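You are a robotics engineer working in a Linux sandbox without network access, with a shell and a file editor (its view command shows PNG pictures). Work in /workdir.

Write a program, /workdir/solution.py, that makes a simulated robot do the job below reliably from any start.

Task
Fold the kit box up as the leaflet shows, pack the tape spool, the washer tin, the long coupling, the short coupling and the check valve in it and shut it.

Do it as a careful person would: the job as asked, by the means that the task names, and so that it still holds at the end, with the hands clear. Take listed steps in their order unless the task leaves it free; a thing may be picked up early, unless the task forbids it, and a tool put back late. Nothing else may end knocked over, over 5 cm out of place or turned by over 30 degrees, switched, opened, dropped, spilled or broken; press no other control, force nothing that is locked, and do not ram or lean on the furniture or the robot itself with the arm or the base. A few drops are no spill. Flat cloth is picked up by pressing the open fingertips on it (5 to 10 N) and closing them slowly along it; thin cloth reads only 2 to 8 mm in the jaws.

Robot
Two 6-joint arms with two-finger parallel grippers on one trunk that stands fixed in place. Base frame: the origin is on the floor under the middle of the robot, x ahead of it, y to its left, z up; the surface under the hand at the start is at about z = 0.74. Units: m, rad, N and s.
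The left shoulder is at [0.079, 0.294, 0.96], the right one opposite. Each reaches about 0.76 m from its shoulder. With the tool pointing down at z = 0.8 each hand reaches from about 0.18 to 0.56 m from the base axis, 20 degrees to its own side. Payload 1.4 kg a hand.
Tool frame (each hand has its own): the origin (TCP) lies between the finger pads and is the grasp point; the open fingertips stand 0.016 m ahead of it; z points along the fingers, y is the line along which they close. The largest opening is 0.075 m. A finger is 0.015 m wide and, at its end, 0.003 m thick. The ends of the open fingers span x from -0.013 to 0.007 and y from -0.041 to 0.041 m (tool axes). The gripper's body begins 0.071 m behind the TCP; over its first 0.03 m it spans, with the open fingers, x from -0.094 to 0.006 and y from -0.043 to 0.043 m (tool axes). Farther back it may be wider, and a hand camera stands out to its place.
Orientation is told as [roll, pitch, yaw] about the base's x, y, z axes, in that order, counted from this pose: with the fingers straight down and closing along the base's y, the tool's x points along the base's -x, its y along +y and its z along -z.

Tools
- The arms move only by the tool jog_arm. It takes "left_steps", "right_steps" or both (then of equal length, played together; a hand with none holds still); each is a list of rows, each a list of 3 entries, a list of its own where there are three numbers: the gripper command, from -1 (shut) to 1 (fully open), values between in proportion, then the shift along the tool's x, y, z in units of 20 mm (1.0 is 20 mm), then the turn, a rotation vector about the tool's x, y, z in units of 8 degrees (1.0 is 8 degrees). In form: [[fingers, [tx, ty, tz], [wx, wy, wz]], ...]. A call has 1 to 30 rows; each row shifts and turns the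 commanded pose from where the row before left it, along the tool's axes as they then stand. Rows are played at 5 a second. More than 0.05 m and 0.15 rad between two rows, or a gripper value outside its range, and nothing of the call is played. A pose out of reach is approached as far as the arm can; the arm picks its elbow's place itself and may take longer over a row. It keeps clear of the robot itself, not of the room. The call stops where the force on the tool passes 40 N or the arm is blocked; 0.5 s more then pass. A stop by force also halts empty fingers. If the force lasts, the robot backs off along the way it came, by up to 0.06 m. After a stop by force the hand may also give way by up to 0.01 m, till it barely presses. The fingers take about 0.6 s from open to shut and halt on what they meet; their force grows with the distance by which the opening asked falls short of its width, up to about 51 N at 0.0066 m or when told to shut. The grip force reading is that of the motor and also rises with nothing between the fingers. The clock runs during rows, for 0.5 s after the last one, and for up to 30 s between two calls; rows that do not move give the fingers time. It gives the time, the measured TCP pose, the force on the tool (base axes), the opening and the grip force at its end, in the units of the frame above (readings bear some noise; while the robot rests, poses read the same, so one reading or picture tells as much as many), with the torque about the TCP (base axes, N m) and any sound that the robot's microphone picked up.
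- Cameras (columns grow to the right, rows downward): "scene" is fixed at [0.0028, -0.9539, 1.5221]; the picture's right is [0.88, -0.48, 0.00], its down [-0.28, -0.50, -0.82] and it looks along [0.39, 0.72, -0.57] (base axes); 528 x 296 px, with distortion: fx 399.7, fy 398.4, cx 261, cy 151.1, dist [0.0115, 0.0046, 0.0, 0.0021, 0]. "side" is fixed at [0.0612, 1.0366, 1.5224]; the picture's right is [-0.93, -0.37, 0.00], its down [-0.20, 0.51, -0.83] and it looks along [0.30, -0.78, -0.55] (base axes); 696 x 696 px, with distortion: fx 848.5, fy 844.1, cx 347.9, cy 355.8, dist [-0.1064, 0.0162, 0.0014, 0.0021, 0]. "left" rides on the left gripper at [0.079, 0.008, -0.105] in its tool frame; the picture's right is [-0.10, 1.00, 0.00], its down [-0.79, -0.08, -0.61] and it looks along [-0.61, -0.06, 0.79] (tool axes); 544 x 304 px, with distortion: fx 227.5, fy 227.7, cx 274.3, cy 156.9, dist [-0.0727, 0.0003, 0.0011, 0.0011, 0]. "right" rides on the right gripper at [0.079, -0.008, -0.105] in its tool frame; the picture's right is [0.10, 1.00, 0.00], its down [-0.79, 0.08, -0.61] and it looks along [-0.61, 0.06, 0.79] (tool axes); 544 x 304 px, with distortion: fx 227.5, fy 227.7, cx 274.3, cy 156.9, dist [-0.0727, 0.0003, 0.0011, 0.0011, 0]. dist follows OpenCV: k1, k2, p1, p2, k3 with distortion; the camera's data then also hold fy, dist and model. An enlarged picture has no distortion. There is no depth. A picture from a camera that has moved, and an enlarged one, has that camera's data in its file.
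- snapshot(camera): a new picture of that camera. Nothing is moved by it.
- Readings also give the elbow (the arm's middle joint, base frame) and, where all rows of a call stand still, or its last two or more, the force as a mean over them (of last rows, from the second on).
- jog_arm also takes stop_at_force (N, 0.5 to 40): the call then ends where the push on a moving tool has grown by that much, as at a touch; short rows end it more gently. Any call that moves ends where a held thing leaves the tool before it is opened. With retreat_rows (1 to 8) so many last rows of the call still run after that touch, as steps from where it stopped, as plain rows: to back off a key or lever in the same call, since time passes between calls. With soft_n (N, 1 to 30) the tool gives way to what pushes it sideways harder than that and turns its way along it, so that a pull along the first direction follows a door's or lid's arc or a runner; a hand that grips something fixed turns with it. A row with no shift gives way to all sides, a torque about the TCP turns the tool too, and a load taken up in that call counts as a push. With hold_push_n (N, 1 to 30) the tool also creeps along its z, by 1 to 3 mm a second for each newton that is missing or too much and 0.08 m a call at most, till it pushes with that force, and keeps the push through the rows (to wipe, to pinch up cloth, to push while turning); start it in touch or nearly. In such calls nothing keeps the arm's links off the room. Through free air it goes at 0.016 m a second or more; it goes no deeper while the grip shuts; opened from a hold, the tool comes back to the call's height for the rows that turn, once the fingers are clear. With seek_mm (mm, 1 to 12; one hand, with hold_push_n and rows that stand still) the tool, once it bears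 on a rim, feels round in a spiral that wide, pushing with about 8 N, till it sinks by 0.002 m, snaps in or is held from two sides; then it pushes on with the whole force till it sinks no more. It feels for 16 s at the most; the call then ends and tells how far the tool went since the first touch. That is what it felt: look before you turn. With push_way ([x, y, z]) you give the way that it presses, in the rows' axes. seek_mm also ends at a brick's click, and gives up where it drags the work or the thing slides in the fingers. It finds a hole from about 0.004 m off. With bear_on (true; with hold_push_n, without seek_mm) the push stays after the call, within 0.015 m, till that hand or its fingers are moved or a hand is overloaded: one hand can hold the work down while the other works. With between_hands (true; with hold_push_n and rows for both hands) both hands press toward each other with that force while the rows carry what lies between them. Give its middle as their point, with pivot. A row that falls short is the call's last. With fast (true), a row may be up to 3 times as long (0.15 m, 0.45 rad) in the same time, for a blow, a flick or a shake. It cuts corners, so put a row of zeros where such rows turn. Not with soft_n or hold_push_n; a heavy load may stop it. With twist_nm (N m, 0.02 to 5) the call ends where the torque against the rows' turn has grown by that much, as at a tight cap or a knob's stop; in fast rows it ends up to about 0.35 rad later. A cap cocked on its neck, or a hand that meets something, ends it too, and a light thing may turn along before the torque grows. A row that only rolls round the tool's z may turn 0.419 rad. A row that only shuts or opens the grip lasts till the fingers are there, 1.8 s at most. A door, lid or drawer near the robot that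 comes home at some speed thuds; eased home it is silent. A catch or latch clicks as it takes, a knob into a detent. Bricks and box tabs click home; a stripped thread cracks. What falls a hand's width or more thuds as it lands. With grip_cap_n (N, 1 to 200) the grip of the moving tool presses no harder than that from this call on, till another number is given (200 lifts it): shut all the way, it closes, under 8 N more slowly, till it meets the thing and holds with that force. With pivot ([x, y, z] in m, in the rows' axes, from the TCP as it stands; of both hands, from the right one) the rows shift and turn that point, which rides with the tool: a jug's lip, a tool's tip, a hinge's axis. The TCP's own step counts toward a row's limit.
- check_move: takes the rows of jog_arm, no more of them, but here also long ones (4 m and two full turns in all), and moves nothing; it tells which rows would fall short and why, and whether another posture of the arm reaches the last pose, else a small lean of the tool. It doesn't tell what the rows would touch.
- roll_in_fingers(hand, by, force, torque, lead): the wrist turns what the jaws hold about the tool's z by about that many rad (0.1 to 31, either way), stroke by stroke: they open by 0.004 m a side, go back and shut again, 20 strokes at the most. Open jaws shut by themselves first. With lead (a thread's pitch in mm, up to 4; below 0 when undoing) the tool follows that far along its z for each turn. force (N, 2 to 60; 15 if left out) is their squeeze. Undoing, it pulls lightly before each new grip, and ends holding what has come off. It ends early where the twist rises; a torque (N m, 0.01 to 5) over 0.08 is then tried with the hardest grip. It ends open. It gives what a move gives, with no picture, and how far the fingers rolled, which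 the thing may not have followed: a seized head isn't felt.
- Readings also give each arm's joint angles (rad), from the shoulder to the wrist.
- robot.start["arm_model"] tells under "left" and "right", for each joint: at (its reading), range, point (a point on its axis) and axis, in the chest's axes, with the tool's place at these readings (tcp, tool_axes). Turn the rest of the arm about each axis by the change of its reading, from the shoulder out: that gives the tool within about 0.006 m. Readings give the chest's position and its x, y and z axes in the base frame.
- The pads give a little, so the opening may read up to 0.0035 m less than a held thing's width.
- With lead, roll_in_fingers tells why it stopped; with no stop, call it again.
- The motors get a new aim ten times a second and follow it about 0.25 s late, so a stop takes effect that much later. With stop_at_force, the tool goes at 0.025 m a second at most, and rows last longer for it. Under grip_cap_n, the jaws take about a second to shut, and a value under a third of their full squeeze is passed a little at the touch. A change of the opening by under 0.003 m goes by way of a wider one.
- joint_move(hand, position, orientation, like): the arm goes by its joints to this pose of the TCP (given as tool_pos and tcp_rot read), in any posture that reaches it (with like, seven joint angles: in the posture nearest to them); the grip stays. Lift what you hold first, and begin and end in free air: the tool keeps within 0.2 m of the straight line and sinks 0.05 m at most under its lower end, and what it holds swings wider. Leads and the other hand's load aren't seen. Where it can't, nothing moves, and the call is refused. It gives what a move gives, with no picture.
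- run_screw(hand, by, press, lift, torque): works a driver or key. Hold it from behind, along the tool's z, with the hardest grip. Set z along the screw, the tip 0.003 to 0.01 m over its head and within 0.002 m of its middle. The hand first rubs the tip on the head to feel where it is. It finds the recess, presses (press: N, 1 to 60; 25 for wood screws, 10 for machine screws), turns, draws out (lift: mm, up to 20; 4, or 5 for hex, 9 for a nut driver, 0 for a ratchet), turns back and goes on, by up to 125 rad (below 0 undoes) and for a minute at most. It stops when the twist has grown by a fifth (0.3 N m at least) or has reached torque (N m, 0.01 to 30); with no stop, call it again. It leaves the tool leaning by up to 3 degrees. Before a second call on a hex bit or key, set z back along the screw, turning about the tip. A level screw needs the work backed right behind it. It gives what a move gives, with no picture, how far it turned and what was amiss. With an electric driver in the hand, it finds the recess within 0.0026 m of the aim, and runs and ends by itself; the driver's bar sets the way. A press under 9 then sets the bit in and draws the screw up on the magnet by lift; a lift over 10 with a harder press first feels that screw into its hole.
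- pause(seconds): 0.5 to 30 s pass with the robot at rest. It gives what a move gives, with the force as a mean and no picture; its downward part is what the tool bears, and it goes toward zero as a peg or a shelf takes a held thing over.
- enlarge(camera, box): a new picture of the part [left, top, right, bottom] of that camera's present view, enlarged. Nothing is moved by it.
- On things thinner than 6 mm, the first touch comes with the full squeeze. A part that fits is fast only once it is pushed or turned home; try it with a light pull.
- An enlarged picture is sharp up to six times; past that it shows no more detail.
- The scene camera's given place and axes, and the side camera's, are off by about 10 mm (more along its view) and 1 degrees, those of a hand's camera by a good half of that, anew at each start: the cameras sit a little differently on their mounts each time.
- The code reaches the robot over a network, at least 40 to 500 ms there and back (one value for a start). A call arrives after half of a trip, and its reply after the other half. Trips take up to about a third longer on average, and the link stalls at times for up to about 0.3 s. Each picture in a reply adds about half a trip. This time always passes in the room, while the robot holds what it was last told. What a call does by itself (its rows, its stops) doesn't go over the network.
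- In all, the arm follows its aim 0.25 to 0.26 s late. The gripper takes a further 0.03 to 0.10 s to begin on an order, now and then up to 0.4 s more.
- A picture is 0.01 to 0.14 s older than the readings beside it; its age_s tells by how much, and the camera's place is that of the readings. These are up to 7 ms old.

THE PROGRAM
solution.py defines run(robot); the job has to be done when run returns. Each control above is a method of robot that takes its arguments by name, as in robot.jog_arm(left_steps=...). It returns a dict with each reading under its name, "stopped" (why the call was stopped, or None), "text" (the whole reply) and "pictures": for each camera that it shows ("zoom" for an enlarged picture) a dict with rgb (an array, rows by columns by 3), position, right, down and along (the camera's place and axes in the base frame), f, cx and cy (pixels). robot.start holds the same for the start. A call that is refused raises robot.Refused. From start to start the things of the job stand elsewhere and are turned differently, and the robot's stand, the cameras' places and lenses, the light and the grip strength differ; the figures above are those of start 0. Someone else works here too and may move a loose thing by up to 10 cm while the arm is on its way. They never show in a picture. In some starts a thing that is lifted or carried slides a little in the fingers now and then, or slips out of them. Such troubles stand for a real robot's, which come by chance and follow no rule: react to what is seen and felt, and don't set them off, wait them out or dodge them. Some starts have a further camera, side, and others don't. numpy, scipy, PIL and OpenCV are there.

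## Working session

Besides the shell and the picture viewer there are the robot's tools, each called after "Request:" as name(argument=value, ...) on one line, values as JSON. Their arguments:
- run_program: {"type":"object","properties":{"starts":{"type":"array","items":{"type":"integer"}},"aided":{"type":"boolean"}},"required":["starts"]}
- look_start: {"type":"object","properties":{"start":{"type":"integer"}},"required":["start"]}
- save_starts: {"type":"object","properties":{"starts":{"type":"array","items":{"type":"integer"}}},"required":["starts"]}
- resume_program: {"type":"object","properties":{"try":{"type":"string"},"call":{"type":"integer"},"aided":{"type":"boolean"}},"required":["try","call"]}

Start 0 reads:
clock: 0.0
left_tool_pos: [0.3488, 0.1834, 0.9511]
left_tcp_rot: [-0.021, -0.009, -0.009]
left_force: [-0.1, 0.2, -0.5]
left_ft_torque: [0.01, -0.06, -0.03]
left_opening: 0.0749
left_gripper_force: 0.2
left_joint angles: [0.33, 0.3, 0.0, 1.593, 1.234, 1.553, 0.321]
left_elbow: [0.153, 0.268, 1.212]
right_tool_pos: [0.357, -0.176, 0.9499]
right_tcp_rot: [-0.009, -0.016, 0.014]
right_force: [0.2, 0.1, -0.7]
right_ft_torque: [-0.01, -0.02, -0.03]
right_opening: 0.0749
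right_gripper_force: 0.1
right_joint angles: [0.358, 0.342, 0.0, 1.539, 1.248, 1.585, 0.344]
right_elbow: [0.162, -0.262, 1.2091]
chest position: [0.0001, -0.0, 0.96]
chest axes: [[1.0, 0.0, 0.0], [0.0, 1.0, 0.0], [0.0, 0.0, 1.0]]
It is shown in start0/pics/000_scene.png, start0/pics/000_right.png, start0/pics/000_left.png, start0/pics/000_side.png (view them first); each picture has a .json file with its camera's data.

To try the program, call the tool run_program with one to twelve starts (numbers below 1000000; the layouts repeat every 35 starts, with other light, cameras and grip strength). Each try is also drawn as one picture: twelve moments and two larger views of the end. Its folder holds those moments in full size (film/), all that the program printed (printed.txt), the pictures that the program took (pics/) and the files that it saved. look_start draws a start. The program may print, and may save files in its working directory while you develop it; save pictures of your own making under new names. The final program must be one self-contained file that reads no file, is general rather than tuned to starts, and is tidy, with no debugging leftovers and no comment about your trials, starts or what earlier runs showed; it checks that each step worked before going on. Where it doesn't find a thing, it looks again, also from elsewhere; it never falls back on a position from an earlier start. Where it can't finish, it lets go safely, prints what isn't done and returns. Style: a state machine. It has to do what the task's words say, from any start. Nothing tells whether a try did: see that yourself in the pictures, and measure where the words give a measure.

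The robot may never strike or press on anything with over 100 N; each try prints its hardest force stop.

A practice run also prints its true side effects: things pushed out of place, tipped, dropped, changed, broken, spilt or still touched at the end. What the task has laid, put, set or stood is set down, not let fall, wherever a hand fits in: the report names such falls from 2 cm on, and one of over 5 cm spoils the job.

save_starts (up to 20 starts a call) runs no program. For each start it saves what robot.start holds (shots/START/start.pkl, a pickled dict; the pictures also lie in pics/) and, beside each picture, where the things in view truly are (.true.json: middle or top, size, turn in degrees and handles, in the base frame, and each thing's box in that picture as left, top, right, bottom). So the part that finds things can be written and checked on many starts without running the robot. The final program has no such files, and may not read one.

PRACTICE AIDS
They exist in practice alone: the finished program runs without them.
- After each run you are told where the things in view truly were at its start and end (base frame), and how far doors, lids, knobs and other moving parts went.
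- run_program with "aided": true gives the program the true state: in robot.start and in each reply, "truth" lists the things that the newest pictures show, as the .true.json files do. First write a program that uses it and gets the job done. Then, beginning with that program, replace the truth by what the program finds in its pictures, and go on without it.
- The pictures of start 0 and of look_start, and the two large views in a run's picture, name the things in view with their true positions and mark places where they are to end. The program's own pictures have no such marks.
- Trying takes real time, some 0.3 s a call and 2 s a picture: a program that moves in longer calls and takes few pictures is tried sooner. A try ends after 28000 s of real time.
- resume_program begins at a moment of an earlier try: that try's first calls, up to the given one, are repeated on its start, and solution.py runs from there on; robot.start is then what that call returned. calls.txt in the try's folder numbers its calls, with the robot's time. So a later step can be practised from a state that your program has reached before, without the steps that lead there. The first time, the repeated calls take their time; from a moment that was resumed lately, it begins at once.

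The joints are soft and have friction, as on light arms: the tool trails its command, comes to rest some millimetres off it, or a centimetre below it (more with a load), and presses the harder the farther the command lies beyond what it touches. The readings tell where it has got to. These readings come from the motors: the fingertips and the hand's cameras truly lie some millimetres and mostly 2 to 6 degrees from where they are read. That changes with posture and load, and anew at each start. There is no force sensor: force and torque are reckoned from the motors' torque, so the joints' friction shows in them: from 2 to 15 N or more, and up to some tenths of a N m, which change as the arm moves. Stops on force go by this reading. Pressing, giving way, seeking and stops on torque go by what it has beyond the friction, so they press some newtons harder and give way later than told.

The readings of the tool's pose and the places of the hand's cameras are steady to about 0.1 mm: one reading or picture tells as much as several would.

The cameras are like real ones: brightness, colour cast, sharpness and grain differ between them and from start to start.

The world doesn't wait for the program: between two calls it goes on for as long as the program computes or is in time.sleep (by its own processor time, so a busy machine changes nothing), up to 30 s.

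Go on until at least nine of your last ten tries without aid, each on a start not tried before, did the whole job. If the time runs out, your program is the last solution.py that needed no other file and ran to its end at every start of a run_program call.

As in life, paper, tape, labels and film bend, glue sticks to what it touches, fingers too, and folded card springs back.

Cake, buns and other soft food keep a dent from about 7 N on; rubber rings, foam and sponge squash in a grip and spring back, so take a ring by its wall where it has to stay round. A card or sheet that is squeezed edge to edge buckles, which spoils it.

```bash
cd /workdir && ls -laR . | head -50 && cat start0/pics/*.json; nproc; free -g; python3 -V
```

```text
.:
total 16
drwxr-xr-x  4 agent agent 4096 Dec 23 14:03 .
drwxr-xr-x 22 root  root  4096 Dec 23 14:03 ..
drwxr-xr-x  2 agent agent 4096 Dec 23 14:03 pics
drwxr-xr-x  3 agent agent 4096 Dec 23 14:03 start0

./pics:
total 8
drwxr-xr-x 2 agent agent 4096 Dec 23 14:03 .
drwxr-xr-x 4 agent agent 4096 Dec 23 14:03 ..

./start0:
total 12
drwxr-xr-x 3 agent agent 4096 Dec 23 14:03 .
drwxr-xr-x 4 agent agent 4096 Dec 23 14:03 ..
drwxr-xr-x 2 agent agent 4096 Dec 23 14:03 pics

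./start0/pics:
total 1376
drwxr-xr-x 2 agent agent   4096 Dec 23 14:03 .
drwxr-xr-x 3 agent agent   4096 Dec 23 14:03 ..
-rw-r--r-- 1 agent agent    274 Jan  1  1970 000_left.json
-rw-r--r-- 1 agent agent 210917 Jan  1  1970 000_left.png
-rw-r--r-- 1 agent agent    274 Jan  1  1970 000_right.json
-rw-r--r-- 1 agent agent 270990 Jan  1  1970 000_right.png
-rw-r--r-- 1 agent agent    273 Jan  1  1970 000_scene.json
-rw-r--r-- 1 agent agent 228299 Jan  1  1970 000_scene.png
-rw-r--r-- 1 agent agent    276 Jan  1  1970 000_side.json
-rw-r--r-- 1 agent agent 665506 Jan  1  1970 000_side.png
{"position": [0.27, 0.1945, 1.0565], "right": [0.1057, 0.9942, -0.021], "down": [0.7821, -0.0701, 0.6191], "along": [0.6141, -0.0818, -0.785], "f": 227.5, "cx": 274.3, "cy": 156.9, "fy": 227.7, "dist": [-0.0727, 0.0003, 0.0011, 0.0011, 0], "model": "radial", "age_s": 0.033}{"position": [0.2771, -0.1821, 1.053], "right": [-0.1119, 0.9936, -0.0112], "down": [0.7766, 0.0945, 0.6229], "along": [0.62, 0.061, -0.7822], "f": 227.5, "cx": 274.3, "cy": 156.9, "fy": 227.7, "dist": [-0.0727, 0.0003, 0.0011, 0.0011, 0], "model": "radial", "age_s": 0.037}{"position": [0.0028, -0.9539, 1.5221], "right": [0.8763, -0.4818, 0.0], "down": [-0.2767, -0.5033, -0.8186], "along": [0.3944, 0.7174, -0.5743], "f": 399.7, "cx": 261.0, "cy": 151.1, "fy": 398.4, "dist": [0.0115, 0.0046, 0.0, 0.0021, 0], "model": "radial", "age_s": 0.039}{"position": [0.0612, 1.0366, 1.5224], "right": [-0.9308, -0.3655, 0.0], "down": [-0.202, 0.5143, -0.8335], "along": [0.3047, -0.7758, -0.5525], "f": 848.5, "cx": 347.9, "cy": 355.8, "fy": 844.1, "dist": [-0.1064, 0.0162, 0.0014, 0.0021, 0], "model": "radial", "age_s": 0.039}2
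               total        used        free      shared  buff/cache   available
Mem:               3           0           3           0           0           3
Swap:              0           0           0
Python 3.13.15
```

View /workdir/start0/pics/000_scene.png

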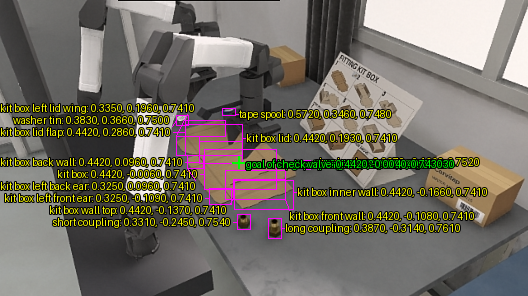

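View /workdir/start0/pics/000_right.png

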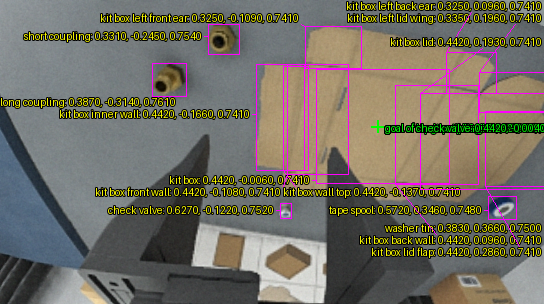

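View /workdir/start0/pics/000_left.png

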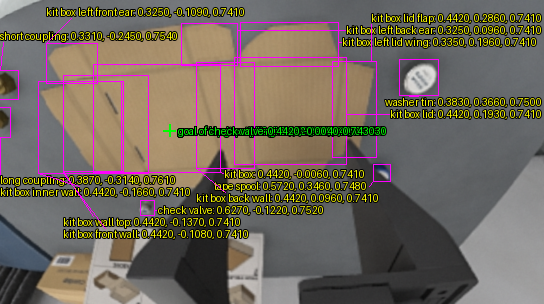

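View /workdir/start0/pics/000_side.png

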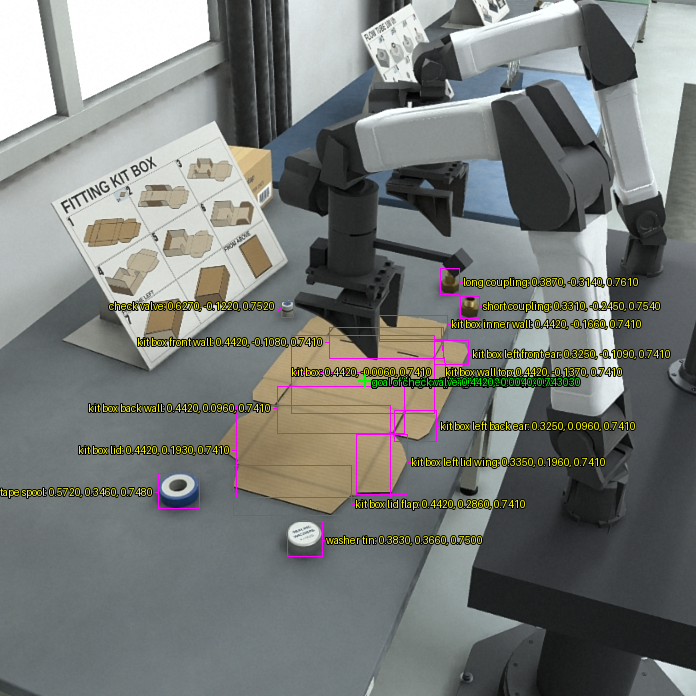

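Request:
save_starts(starts=[0,1,2,3,4,5,6,7,8,9,10,11,12,13,14,15,16,17,18,19])

```text
shots/0: start.pkl, pics/000_scene.true.json, pics/000_right.true.json, pics/000_left.true.json, pics/000_side.true.json
shots/1: start.pkl, pics/000_scene.true.json, pics/000_right.true.json, pics/000_left.true.json, pics/000_side.true.json
shots/2: start.pkl, pics/000_scene.true.json, pics/000_right.true.json, pics/000_left.true.json, pics/000_side.true.json
shots/3: start.pkl, pics/000_scene.true.json, pics/000_right.true.json, pics/000_left.true.json, pics/000_side.true.json
shots/4: start.pkl, pics/000_scene.true.json, pics/000_right.true.json, pics/000_left.true.json, pics/000_side.true.json
shots/5: start.pkl, pics/000_scene.true.json, pics/000_right.true.json, pics/000_left.true.json, pics/000_side.true.json
shots/6: start.pkl, pics/000_scene.true.json, pics/000_right.true.json, pics/000_left.true.json, pics/000_side.true.json
shots/7: start.pkl, pics/000_scene.true.json, pics/000_right.true.json, pics/000_left.true.json, pics/000_side.true.json
shots/8: start.pkl, pics/000_scene.true.json, pics/000_right.true.json, pics/000_left.true.json, pics/000_side.true.json
shots/9: start.pkl, pics/000_scene.true.json, pics/000_right.true.json, pics/000_left.true.json, pics/000_side.true.json
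shots/10: start.pkl, pics/000_scene.true.json, pics/000_right.true.json, pics/000_left.true.json, pics/000_side.true.json
shots/11: start.pkl, pics/000_scene.true.json, pics/000_right.true.json, pics/000_left.true.json, pics/000_side.true.json
shots/12: start.pkl, pics/000_scene.true.json, pics/000_right.true.json, pics/000_left.true.json, pics/000_side.true.json
shots/13: start.pkl, pics/000_scene.true.json, pics/000_right.true.json, pics/000_left.true.json, pics/000_side.true.json
shots/14: start.pkl, pics/000_scene.true.json, pics/000_right.true.json, pics/000_left.true.json, pics/000_side.true.json
shots/15: start.pkl, pics/000_scene.true.json, pics/000_right.true.json, pics/000_left.true.json, pics/000_side.true.json
shots/16: start.pkl, pics/000_scene.true.json, pics/000_right.true.json, pics/000_left.true.json, pics/000_side.true.json
shots/17: start.pkl, pics/000_scene.true.json, pics/000_right.true.json, pics/000_left.true.json, pics/000_side.true.json
shots/18: start.pkl, pics/000_scene.true.json, pics/000_right.true.json, pics/000_left.true.json, pics/000_side.true.json
shots/19: start.pkl, pics/000_scene.true.json, pics/000_right.true.json, pics/000_left.true.json, pics/000_side.true.json
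```

```bash
cd /workdir && cat > solution.py <<'EOF'
import numpy as np
def run(robot):
    print({k:(v if k not in('pictures',) else list(v)) for k,v in robot.start.items()})
    print(dir(robot))
    r=robot.enlarge(camera='side', box=[40,110,300,370]); print(r['text'])
    r=robot.enlarge(camera='scene', box=[305,40,450,180]); print(r['text'])
    r=robot.enlarge(camera='side', box=[50,140,180,270])
    r=robot.enlarge(camera='side', box=[140,120,270,250])
    r=robot.enlarge(camera='side', box=[80,230,210,360])
    r=robot.enlarge(camera='side', box=[160,200,290,330])
    r=robot.enlarge(camera='side', box=[200,280,480,560])
    r=robot.enlarge(camera='left', box=[30,0,400,200])
    r=robot.enlarge(camera='right', box=[240,0,544,220])
    print(r['pictures']['zoom'].keys())
EOF
```

```text
(no output)
```

Request:
run_program(starts=[0], aided=true)

```text
start 0: the program ran to its end; ended at 4 s after 9 calls; force stops 0; side effects: none; picture: runs/002_start0/film.png
truly, at the start (base frame, m): kit box middle [0.442, -0.006, 0.741], turned 0.0 degrees; tape spool middle [0.572, 0.346, 0.748], turned -151.0 degrees; kit box inside top [0.442, -0.004, 0.743], turned 0.0 degrees; washer tin middle [0.383, 0.366, 0.75], turned -132.0 degrees; long coupling middle [0.387, -0.314, 0.761], turned -140.0 degrees; short coupling middle [0.331, -0.245, 0.754], turned 6.0 degrees; check valve middle [0.627, -0.122, 0.752], turned -135.0 degrees; kit box left lid wing middle [0.335, 0.196, 0.741], turned to 0.0 degrees (shut 90.0, open 0.0); kit box left front ear middle [0.325, -0.109, 0.741], turned to -0.0 degrees (shut 90.0, open 0.0); kit box inner wall middle [0.442, -0.166, 0.741], turned to -0.0 degrees (shut 90.0, open 0.0); kit box left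 back ear middle [0.325, 0.096, 0.741], turned to 0.0 degrees (shut 90.0, open 0.0); kit box wall top middle [0.442, -0.137, 0.741], turned to -0.0 degrees (shut 90.0, open 0.0); kit box lid middle [0.442, 0.193, 0.741], turned to 0.0 degrees (shut 90.0, open 0.0); kit box front wall middle [0.442, -0.108, 0.741], turned to -0.0 degrees (shut 90.0, open 0.0); kit box back wall middle [0.442, 0.096, 0.741], turned to -0.0 degrees (shut 90.0, open 0.0); kit box lid flap middle [0.442, 0.286, 0.741], turned to 0.0 degrees (shut 90.0, open 0.0)
truly, at the end (base frame, m): kit box middle [0.442, -0.006, 0.741], turned 0.0 degrees; tape spool middle [0.572, 0.346, 0.748], turned -151.0 degrees; kit box inside top [0.442, -0.004, 0.743], turned 0.0 degrees; washer tin middle [0.383, 0.366, 0.75], turned -132.0 degrees; long coupling middle [0.387, -0.314, 0.761], turned -140.0 degrees; short coupling middle [0.331, -0.245, 0.754], turned 6.0 degrees; check valve middle [0.627, -0.122, 0.752], turned -135.0 degrees; kit box left lid wing middle [0.335, 0.196, 0.741], turned to 0.0 degrees (shut 90.0, open 0.0); kit box left front ear middle [0.325, -0.109, 0.741], turned to -0.0 degrees (shut 90.0, open 0.0); kit box inner wall middle [0.442, -0.166, 0.741], turned to -0.0 degrees (shut 90.0, open 0.0); kit box left back ear middle [0.325, 0.096, 0.741], turned to 0.0 degrees (shut 90.0, open 0.0); kit box wall top middle [0.442, -0.137, 0.741], turned to -0.0 degrees (shut 90.0, open 0.0); kit box lid middle [0.442, 0.193, 0.741], turned to 0.0 degrees (shut 90.0, open 0.0); kit box front wall middle [0.442, -0.108, 0.741], turned to -0.0 degrees (shut 90.0, open 0.0); kit box back wall middle [0.442, 0.096, 0.741], turned to -0.0 degrees (shut 90.0, open 0.0); kit box lid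 flap middle [0.442, 0.286, 0.741], turned to 0.0 degrees (shut 90.0, open 0.0)
truly, parts that move: kit box left lid wing turns from 90 (shut) to 0 (open) degrees: 0 at the start, 0 to 0 on the way, 0 at the end; kit box left front ear turns from 90 (shut) to 0 (open) degrees: -0 at the start, -0 to -0 on the way, -0 at the end; kit box inner wall turns from 90 (shut) to 0 (open) degrees: -0 at the start, -0 to -0 on the way, -0 at the end; kit box left back ear turns from 90 (shut) to 0 (open) degrees: 0 at the start, 0 to 0 on the way, 0 at the end; kit box wall top turns from 90 (shut) to 0 (open) degrees: -0 at the start, -0 to -0 on the way, -0 at the end; kit box lid turns from 90 (shut) to 0 (open) degrees: 0 at the start, 0 to 0 on the way, 0 at the end; kit box front wall turns from 90 (shut) to 0 (open) degrees: -0 at the start, -0 to -0 on the way, -0 at the end; kit box back wall turns from 90 (shut) to 0 (open) degrees: -0 at the start, -0 to -0 on the way, -0 at the end
, 0.071, 0.741], 'now': -0.0, 'shut_open': [90.0, 0.0]}, {'name': 'kit box lid flap', 'centre': [0.442, 0.286, 0.741], 'handles': [[0.442, 0.3, 0.741]], 'moves': 'turns', 'axis': [1.0, 0.0, 0.0], 'pivot': [0.442, 0.265, 0.741], 'now': 0.0, 'shut_open': [90.0, 0.0]}], 'pictures': ['scene', 'right', 'left', 'side'], 'arm_model': {'left': {'at': [0.32969, 0.3002, 0.0, 1.59279, 1.2343, 1.55317, 0.32044], 'range': [[-2.58309, 3.01942], [-1.53589, 2.05949], [0.0, 0.0], [0.03491, 3.05433], [-1.53589, 1.53589], [0.03491, 3.10669], [-2.05949, 2.05949]], 'point': [[0.06, 0.3, -0.0409], [0.0789, 0.2935, 0.0], [0.0789, 0.2935, 0.0], [0.1528, 0.2682, 0.2522], [0.3906, 0.1868, 0.2316], [0.429, 0.1737, 0.1581], [0.3919, 0.1858, 0.1223]], 'axis': [[0.0, 0.0, -1.0], [0.3238, 0.9461, 0.0], [0.0, 0.0, 0.0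], [0.3238, 0.9461, 0.0], [0.3238, 0.9461, 0.0], [0.946, -0.3238, 0.0143], [-0.0079, 0.0212, 0.9997]], 'slides': [False, False, False, False, False, False, False], 'tcp': [0.3489, 0.1834, -0.0091], 'tool_axes': [[-0.9999, 0.0093, -0.0081], [0.0095, 0.9997, -0.0212], [0.0079, -0.0212, -0.9997]]}, 'right': {'at': [0.35709, 0.34174, 0.0, 1.53973, 1.24826, 1.58493, 0.34331], 'range': [[-2.58309, 3.01942], [-1.53589, 2.05949], [0.0, 0.0], [0.03491, 3.05433], [-1.53589, 1.53589], [0.03491, 3.10669], [-2.05949, 2.05949]], 'point': [[0.06, -0.3, -0.0409], [0.0787, -0.293, 0.0], [0.0787, -0.293, 0.0], [0.1616, -0.2621, 0.2487], [0.3973, -0.1741, 0.231], [0.4352, -0.16, 0.1574], [0.3987, -0.1741, 0.1217]], 'axis': [[0.0, 0.0, 1.0], [-0.3496, 0.9369, 0.0], [0.0, 0.0, 0.0], [-0.3496, 0.9369, 0.0], [-0.3496, 0.9369, 0.0], [-0.9368, -0.3496, -0.0119], [0.016, -0.009, -0.9998]], 'slides': [False, False, False, False, False, False, False], 'tcp': [0.3569, -0.1759, -0.01], 'tool_axes': [[-0.9998, -0.0139, -0.0159], [-0.0137, 0.9999, -0.0092], [0.016, -0.009, -0.9998]]}}}
['Refused', '__class__', '__delattr__', '__dict__', '__dir__', '__doc__', '__eq__', '__firstlineno__', '__format__', '__ge__', '__getattr__', '__getattribute__', '__getstate__', '__gt__', '__hash__', '__init__', '__init_subclass__', '__le__', '__lt__', '__module__', '__ne__', '__new__', '__reduce__', '__reduce_ex__', '__repr__', '__setattr__', '__sizeof__', '__static_attributes__', '__str__', '__subclasshook__', '__weakref__', '_answer', '_n', 'start']
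2.59 times; it has an f, cx and cy of its own
2.11 times; it has an f, cx and cy of its own
dict_keys(['position', 'right', 'down', 'along', 'f', 'cx', 'cy', 'age_s', 'rgb'])
```

```bash
cd /workdir && ls -R runs | head -60; cat runs/002_start0/printed.txt | head -c 7000; echo; cat runs/002_start0/calls.txt; cat shots/0/pics/000_side.true.json
```

```text
runs:
002_start0

runs/002_start0:
calls.txt
film
film.png
pics
printed.txt
solution.py

runs/002_start0/film:
00_0s.png
01_0s.png
02_0s.png
03_0s.png
04_0s.png
05_0s.png
06_4s.png
07_4s.png
08_4s.png
09_4s.png
10_4s.png
11_4s.png

runs/002_start0/pics:
000_left.json
000_left.png
000_right.json
000_right.png
000_scene.json
000_scene.png
000_side.json
000_side.png
001_zoom.json
001_zoom.png
002_zoom.json
002_zoom.png
003_zoom.json
003_zoom.png
004_zoom.json
004_zoom.png
005_zoom.json
005_zoom.png
006_zoom.json
006_zoom.png
007_zoom.json
007_zoom.png
008_zoom.json
008_zoom.png
009_zoom.json
009_zoom.png
{'stopped': None, 'text': 'clock: 0.0\nleft_tool_pos: [0.3488, 0.1834, 0.9511]\nleft_tcp_rot: [-0.021, -0.009, -0.009]\nleft_force: [-0.1, 0.2, -0.5]\nleft_ft_torque: [0.01, -0.06, -0.03]\nleft_opening: 0.0749\nleft_gripper_force: 0.2\nleft_joint angles: [0.33, 0.3, 0.0, 1.593, 1.234, 1.553, 0.321]\nleft_elbow: [0.153, 0.268, 1.212]\nright_tool_pos: [0.357, -0.176, 0.9499]\nright_tcp_rot: [-0.009, -0.016, 0.014]\nright_force: [0.2, 0.1, -0.7]\nright_ft_torque: [-0.01, -0.02, -0.03]\nright_opening: 0.0749\nright_gripper_force: 0.1\nright_joint angles: [0.358, 0.342, 0.0, 1.539, 1.248, 1.585, 0.344]\nright_elbow: [0.162, -0.262, 1.2091]\nchest position: [0.0001, -0.0, 0.96]\nchest axes: [[1.0, 0.0, 0.0], [0.0, 1.0, 0.0], [0.0, 0.0, 1.0]]', 'clock': 0.0, 'left_tool_pos': [0.3488, 0.1834, 0.9511], 'left_tcp_rot': [-0.021, -0.009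, -0.009], 'left_force': [-0.1, 0.2, -0.5], 'left_ft_torque': [0.01, -0.06, -0.03], 'left_opening': 0.0749, 'left_gripper_force': 0.2, 'left_joint angles': [0.33, 0.3, 0.0, 1.593, 1.234, 1.553, 0.321], 'left_elbow': [0.153, 0.268, 1.212], 'right_tool_pos': [0.357, -0.176, 0.9499], 'right_tcp_rot': [-0.009, -0.016, 0.014], 'right_force': [0.2, 0.1, -0.7], 'right_ft_torque': [-0.01, -0.02, -0.03], 'right_opening': 0.0749, 'right_gripper_force': 0.1, 'right_joint angles': [0.358, 0.342, 0.0, 1.539, 1.248, 1.585, 0.344], 'right_elbow': [0.162, -0.262, 1.2091], 'chest position': [0.0001, -0.0, 0.96], 'chest axes': [[1.0, 0.0, 0.0], [0.0, 1.0, 0.0], [0.0, 0.0, 1.0]], 'truth': [{'name': 'kit box', 'centre': [0.442, -0.006, 0.741], 'size': [0.183, 0.153, 0.003], 'yaw': 0.0, 'tilt': 0, 'foot_top_z': [0.74, 0.743]}, {'name': 'tape spool', 'centre': [0.572, 0.346, 0.748], 'size': [0.052, 0.049, 0.017], 'yaw': -151.0, 'tilt': 0, 'foot_top_z': [0.74, 0.757]}, {'name': 'kit box inside', 'top': [0.442, -0.004, 0.743], 'size': [0.156, 0.116], 'yaw': 0.0}, {'name': 'washer tin', 'centre': [0.383, 0.366, 0.75], 'size': [0.042, 0.042, 0.02], 'yaw': -132.0, 'tilt': 0, 'foot_top_z': [0.74, 0.76]}, {'name': 'long coupling', 'centre': [0.387, -0.314, 0.761], 'size': [0.03, 0.035, 0.043], 'yaw': -140.0, 'tilt': 0, 'foot_top_z': [0.74, 0.783]}, {'name': 'short coupling', 'centre': [0.331, -0.245, 0.754], 'size': [0.03, 0.035, 0.029], 'yaw': 6.0, 'tilt': 0, 'foot_top_z': [0.74, 0.769]}, {'name': 'check valve', 'centre': [0.627, -0.122, 0.752], 'size': [0.021, 0.021, 0.024], 'yaw': -135.0, 'tilt': 0, 'foot_top_z': [0.74, 0.764]}, {'name': 'kit box left lid wing', 'centre': [0.335, 0.196, 0.741], 'handles': [[0.32, 0.208, 0.741]], 'moves': 'turns', 'axis': [0.0, 1.0, 0.0], 'pivot': [0.355, 0.193, 0.741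], 'now': 0.0, 'shut_open': [90.0, 0.0]}, {'name': 'kit box left front ear', 'centre': [0.325, -0.109, 0.741], 'handles': [[0.335, -0.131, 0.741]], 'moves': 'turns', 'axis': [-1.0, 0.0, 0.0], 'pivot': [0.324, -0.079, 0.741], 'now': -0.0, 'shut_open': [90.0, 0.0]}, {'name': 'kit box inner wall', 'centre': [0.442, -0.166, 0.741], 'handles': [[0.442, -0.183, 0.741]], 'moves': 'turns', 'axis': [-1.0, 0.0, 0.0], 'pivot': [0.442, -0.14, 0.741], 'now': -0.0, 'shut_open': [90.0, 0.0]}, {'name': 'kit box left back ear', 'centre': [0.325, 0.096, 0.741], 'handles': [[0.335, 0.118, 0.741]], 'moves': 'turns', 'axis': [1.0, 0.0, 0.0], 'pivot': [0.324, 0.067, 0.741], 'now': 0.0, 'shut_open': [90.0, 0.0]}, {'name': 'kit box wall top', 'centre': [0.442, -0.137, 0.741], 'moves': 'turns', 'axis': [-1.0, 0.0, 0.0], 'pivot': [0.442, -0.134, 0.741], 'now': -0.0, 'shut_open': [90.0, 0.0]}, {'name': 'kit box lid', 'centre': [0.442, 0.193, 0.741], 'moves': 'turns', 'axis': [1.0, 0.0, 0.0], 'pivot': [0.442, 0.122, 0.741], 'now': 0.0, 'shut_open': [90.0, 0.0]}, {'name': 'kit box front wall', 'centre': [0.442, -0.108, 0.741], 'moves': 'turns', 'axis': [-1.0, 0.0, 0.0], 'pivot': [0.442, -0.083, 0.741], 'now': -0.0, 'shut_open': [90.0, 0.0]}, {'name': 'kit box back wall', 'centre': [0.442, 0.096, 0.741], 'moves': 'turns', 'axis': [1.0, 0.0, 0.0], 'pivot': [0.442, 0.071, 0.741], 'now': -0.0, 'shut_open': [90.0, 0.0]}, {'name': 'kit box lid flap', 'centre': [0.442, 0.286, 0.741], 'handles': [[0.442, 0.3, 0.741]], 'moves': 'turns', 'axis': [1.0, 0.0, 0.0], 'pivot': [0.442, 0.265, 0.741], 'now': 0.0, 'shut_open': [90.0, 0.0]}], 'pictures': ['scene', 'right', 'left', 'side'], 'arm_model': {'left': {'at': [0.32969, 0.3002, 0.0, 1.59279, 1.2343, 1.55317, 0.32044], 'range': [[-2.58309, 3.01942], [-1.53589, 2.05949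], [0.0, 0.0], [0.03491, 3.05433], [-1.53589, 1.53589], [0.03491, 3.10669], [-2.05949, 2.05949]], 'point': [[0.06, 0.3, -0.0409], [0.0789, 0.2935, 0.0], [0.0789, 0.2935, 0.0], [0.1528, 0.2682, 0.2522], [0.3906, 0.1868, 0.2316], [0.429, 0.1737, 0.1581], [0.3919, 0.1858, 0.1223]], 'axis': [[0.0, 0.0, -1.0], [0.3238, 0.9461, 0.0], [0.0, 0.0, 0.0], [0.3238, 0.9461, 0.0], [0.3238, 0.9461, 0.0], [0.946, -0.3238, 0.0143], [-0.0079, 0.0212, 0.9997]], 'slides': [False, False, False, False, False, False, False], 'tcp': [0.3489, 0.1834, -0.0091], 'tool_axes': [[-0.9999, 0.0093, -0.0081], [0.0095, 0.9997, -0.0212], [0.0079, -0.0212, -0.9997]]}, 'right': {'at': [0.35709, 0.34174, 0.0, 1.53973, 1.24826, 1.58493, 0.34331], 'range': [[-2.58309, 3.01942], [-1.53589, 2.05949], [0.0, 0.0], [0.03491, 3.05433], [-1.53589, 1.53589], [0.03491, 3.10669], [-2.05949, 2.05949]], 'point': [[0.06, -0.3, -0.0409], [0.0787, -0.293, 0.0], [0.0787, -0.293, 0.0], [0.1616, -0.2621, 0.2487], [0.3973, -0.1741, 0.231], [0.4352, -0.16, 0.1574], [0.3987, -0.1741, 0.1217]], 'axis': [[0.0, 0.0, 1.0], [-0.3496, 0.9369, 0.0], [0.0, 0.0, 0.0], [-0.3496, 0.9369, 0.0], [-0.3496, 0.9369, 0.0], [-0.9368, -0.3496, -0.0119], [0.016, -0.009, -0.9998]], 'slides': [False, False, False, False, False, False, False], 'tcp': [0.3569, -0.1759, -0.01], 'tool_axes': [[-0.9998, -0.0139, -0.0159], [-0.0137, 0.9999, -0.0092], [0.016, -0.009, -0.9998]]}}}
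['Refused', '__class__', '__delattr__', '__dict__', '__dir__', '__doc__', '__eq__', '__firstlineno__', '__format__', '__ge__', '__getattr__', '__getattribute__', '__getstate__', '__gt__', '__hash__', '__init__', '__init_subclass__', '__le__', '__lt__', '__module__', '__ne__', '__new__', '__reduce__', '__reduce_ex__', '__repr__', '__setattr__', '__sizeof__', '__static_attributes__', '__str__', '__subclasshook__', '__weakref__', '_answer', '_n', 'start']
2.59 times; it has an f, cx and cy of its own
2.11 times; it has an f, cx and cy of its own
dict_keys(['position', 'right', 'down', 'along', 'f', 'cx', 'cy', 'age_s', 'rgb'])

1 0.2 s enlarge
2 0.6 s enlarge
3 1.0 s enlarge
4 1.4 s enlarge
5 1.8 s enlarge
6 2.2 s enlarge
7 2.6 s enlarge
8 3.0 s enlarge
9 3.4 s enlarge
{"time_s": 0.0, "things": [{"name": "kit box", "centre": [0.442, -0.006, 0.741], "size": [0.183, 0.153, 0.003], "yaw": 0.0, "tilt": 0, "foot_top_z": [0.74, 0.743], "box": [291, 335, 434, 413]}, {"name": "tape spool", "centre": [0.572, 0.346, 0.748], "size": [0.052, 0.049, 0.017], "yaw": -151.0, "tilt": 0, "foot_top_z": [0.74, 0.757], "box": [158, 473, 199, 508]}, {"name": "kit box inside", "top": [0.442, -0.004, 0.743], "size": [0.156, 0.116], "yaw": 0.0}, {"name": "washer tin", "centre": [0.383, 0.366, 0.75], "size": [0.042, 0.042, 0.02], "yaw": -132.0, "tilt": 0, "foot_top_z": [0.74, 0.76], "box": [287, 521, 322, 556]}, {"name": "long coupling", "centre": [0.387, -0.314, 0.761], "size": [0.03, 0.035, 0.043], "yaw": -140.0, "tilt": 0, "foot_top_z": [0.74, 0.783], "box": [440, 268, 459, 294]}, {"name": "short coupling", "centre": [0.331, -0.245, 0.754], "size": [0.03, 0.035, 0.029], "yaw": 6.0, "tilt": 0, "foot_top_z": [0.74, 0.769], "box": [460, 296, 479, 318]}, {"name": "check valve", "centre": [0.627, -0.122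, 0.752], "size": [0.021, 0.021, 0.024], "yaw": -135.0, "tilt": 0, "foot_top_z": [0.74, 0.764], "box": [281, 301, 293, 317]}, {"name": "kit box left lid wing", "centre": [0.335, 0.196, 0.741], "handles": [[0.32, 0.208, 0.741]], "moves": "turns", "axis": [0.0, 1.0, 0.0], "pivot": [0.355, 0.193, 0.741], "now": 0.0, "shut_open": [90.0, 0.0], "box": [356, 434, 407, 494]}, {"name": "kit box left front ear", "centre": [0.325, -0.109, 0.741], "handles": [[0.335, -0.131, 0.741]], "moves": "turns", "axis": [-1.0, 0.0, 0.0], "pivot": [0.324, -0.079, 0.741], "now": -0.0, "shut_open": [90.0, 0.0], "box": [434, 340, 468, 364]}, {"name": "kit box inner wall", "centre": [0.442, -0.166, 0.741], "handles": [[0.442, -0.183, 0.741]], "moves": "turns", "axis": [-1.0, 0.0, 0.0], "pivot": [0.442, -0.14, 0.741], "now": -0.0, "shut_open": [90.0, 0.0], "box": [379, 315, 447, 339]}, {"name": "kit box left back ear", "centre": [0.325, 0.096, 0.741], "handles": [[0.335, 0.118, 0.741]], "moves": "turns", "axis": [1.0, 0.0, 0.0], "pivot": [0.324, 0.067, 0.741], "now": 0.0, "shut_open": [90.0, 0.0], "box": [394, 410, 436, 441]}, {"name": "kit box wall top", "centre": [0.442, -0.137, 0.741], "moves": "turns", "axis": [-1.0, 0.0, 0.0], "pivot": [0.442, -0.134, 0.741], "now": -0.0, "shut_open": [90.0, 0.0], "box": [379, 327, 441, 341]}, {"name": "kit box lid", "centre": [0.442, 0.193, 0.741], "moves": "turns", "axis": [1.0, 0.0, 0.0], "pivot": [0.442, 0.122, 0.741], "now": 0.0, "shut_open": [90.0, 0.0], "box": [236, 405, 390, 497]}, {"name": "kit box front wall", "centre": [0.442, -0.108, 0.741], "moves": "turns", "axis": [-1.0, 0.0, 0.0], "pivot": [0.442, -0.083, 0.741], "now": -0.0, "shut_open": [90.0, 0.0], "box": [329, 327, 443, 358]}, {"name": "kit box back wall", "centre": [0.442, 0.096, 0.741], "moves":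 "turns", "axis": [1.0, 0.0, 0.0], "pivot": [0.442, 0.071, 0.741], "now": -0.0, "shut_open": [90.0, 0.0], "box": [277, 386, 404, 433]}, {"name": "kit box lid flap", "centre": [0.442, 0.286, 0.741], "handles": [[0.442, 0.3, 0.741]], "moves": "turns", "axis": [1.0, 0.0, 0.0], "pivot": [0.442, 0.265, 0.741], "now": 0.0, "shut_open": [90.0, 0.0], "box": [233, 465, 351, 515]}]}
```

View /workdir/runs/002_start0/pics/001_zoom.png

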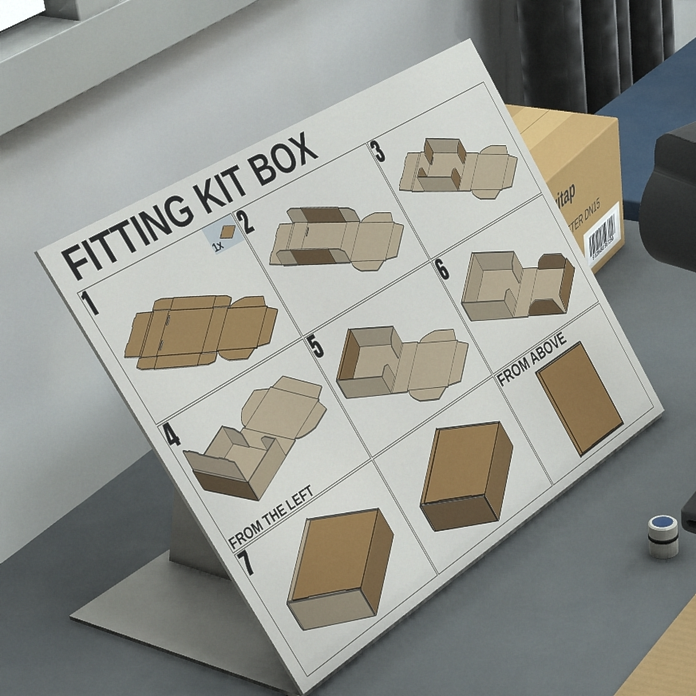

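View /workdir/runs/002_start0/pics/002_zoom.png

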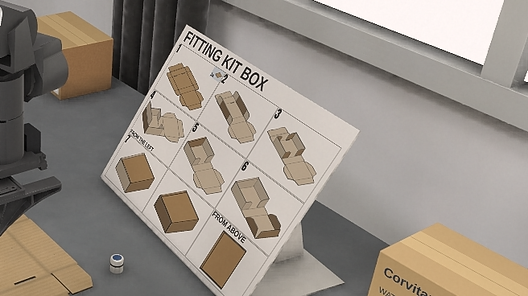

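View /workdir/runs/002_start0/pics/007_zoom.png

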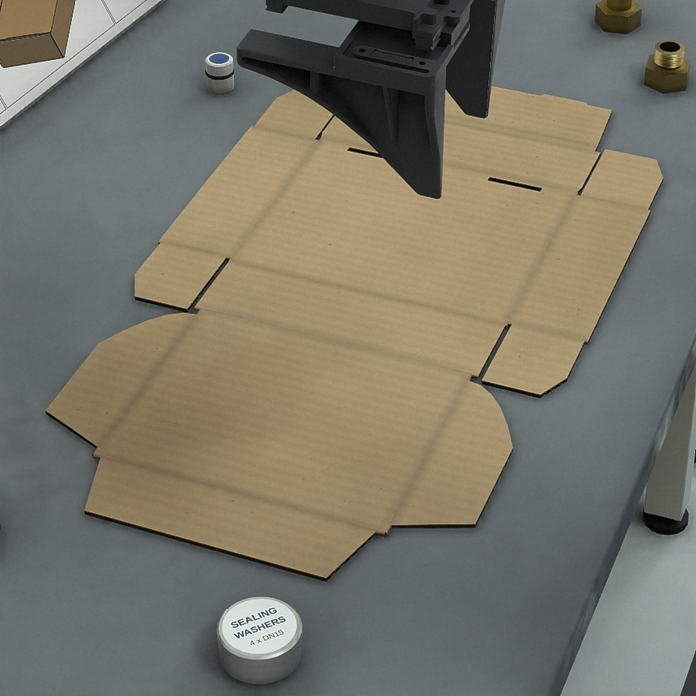

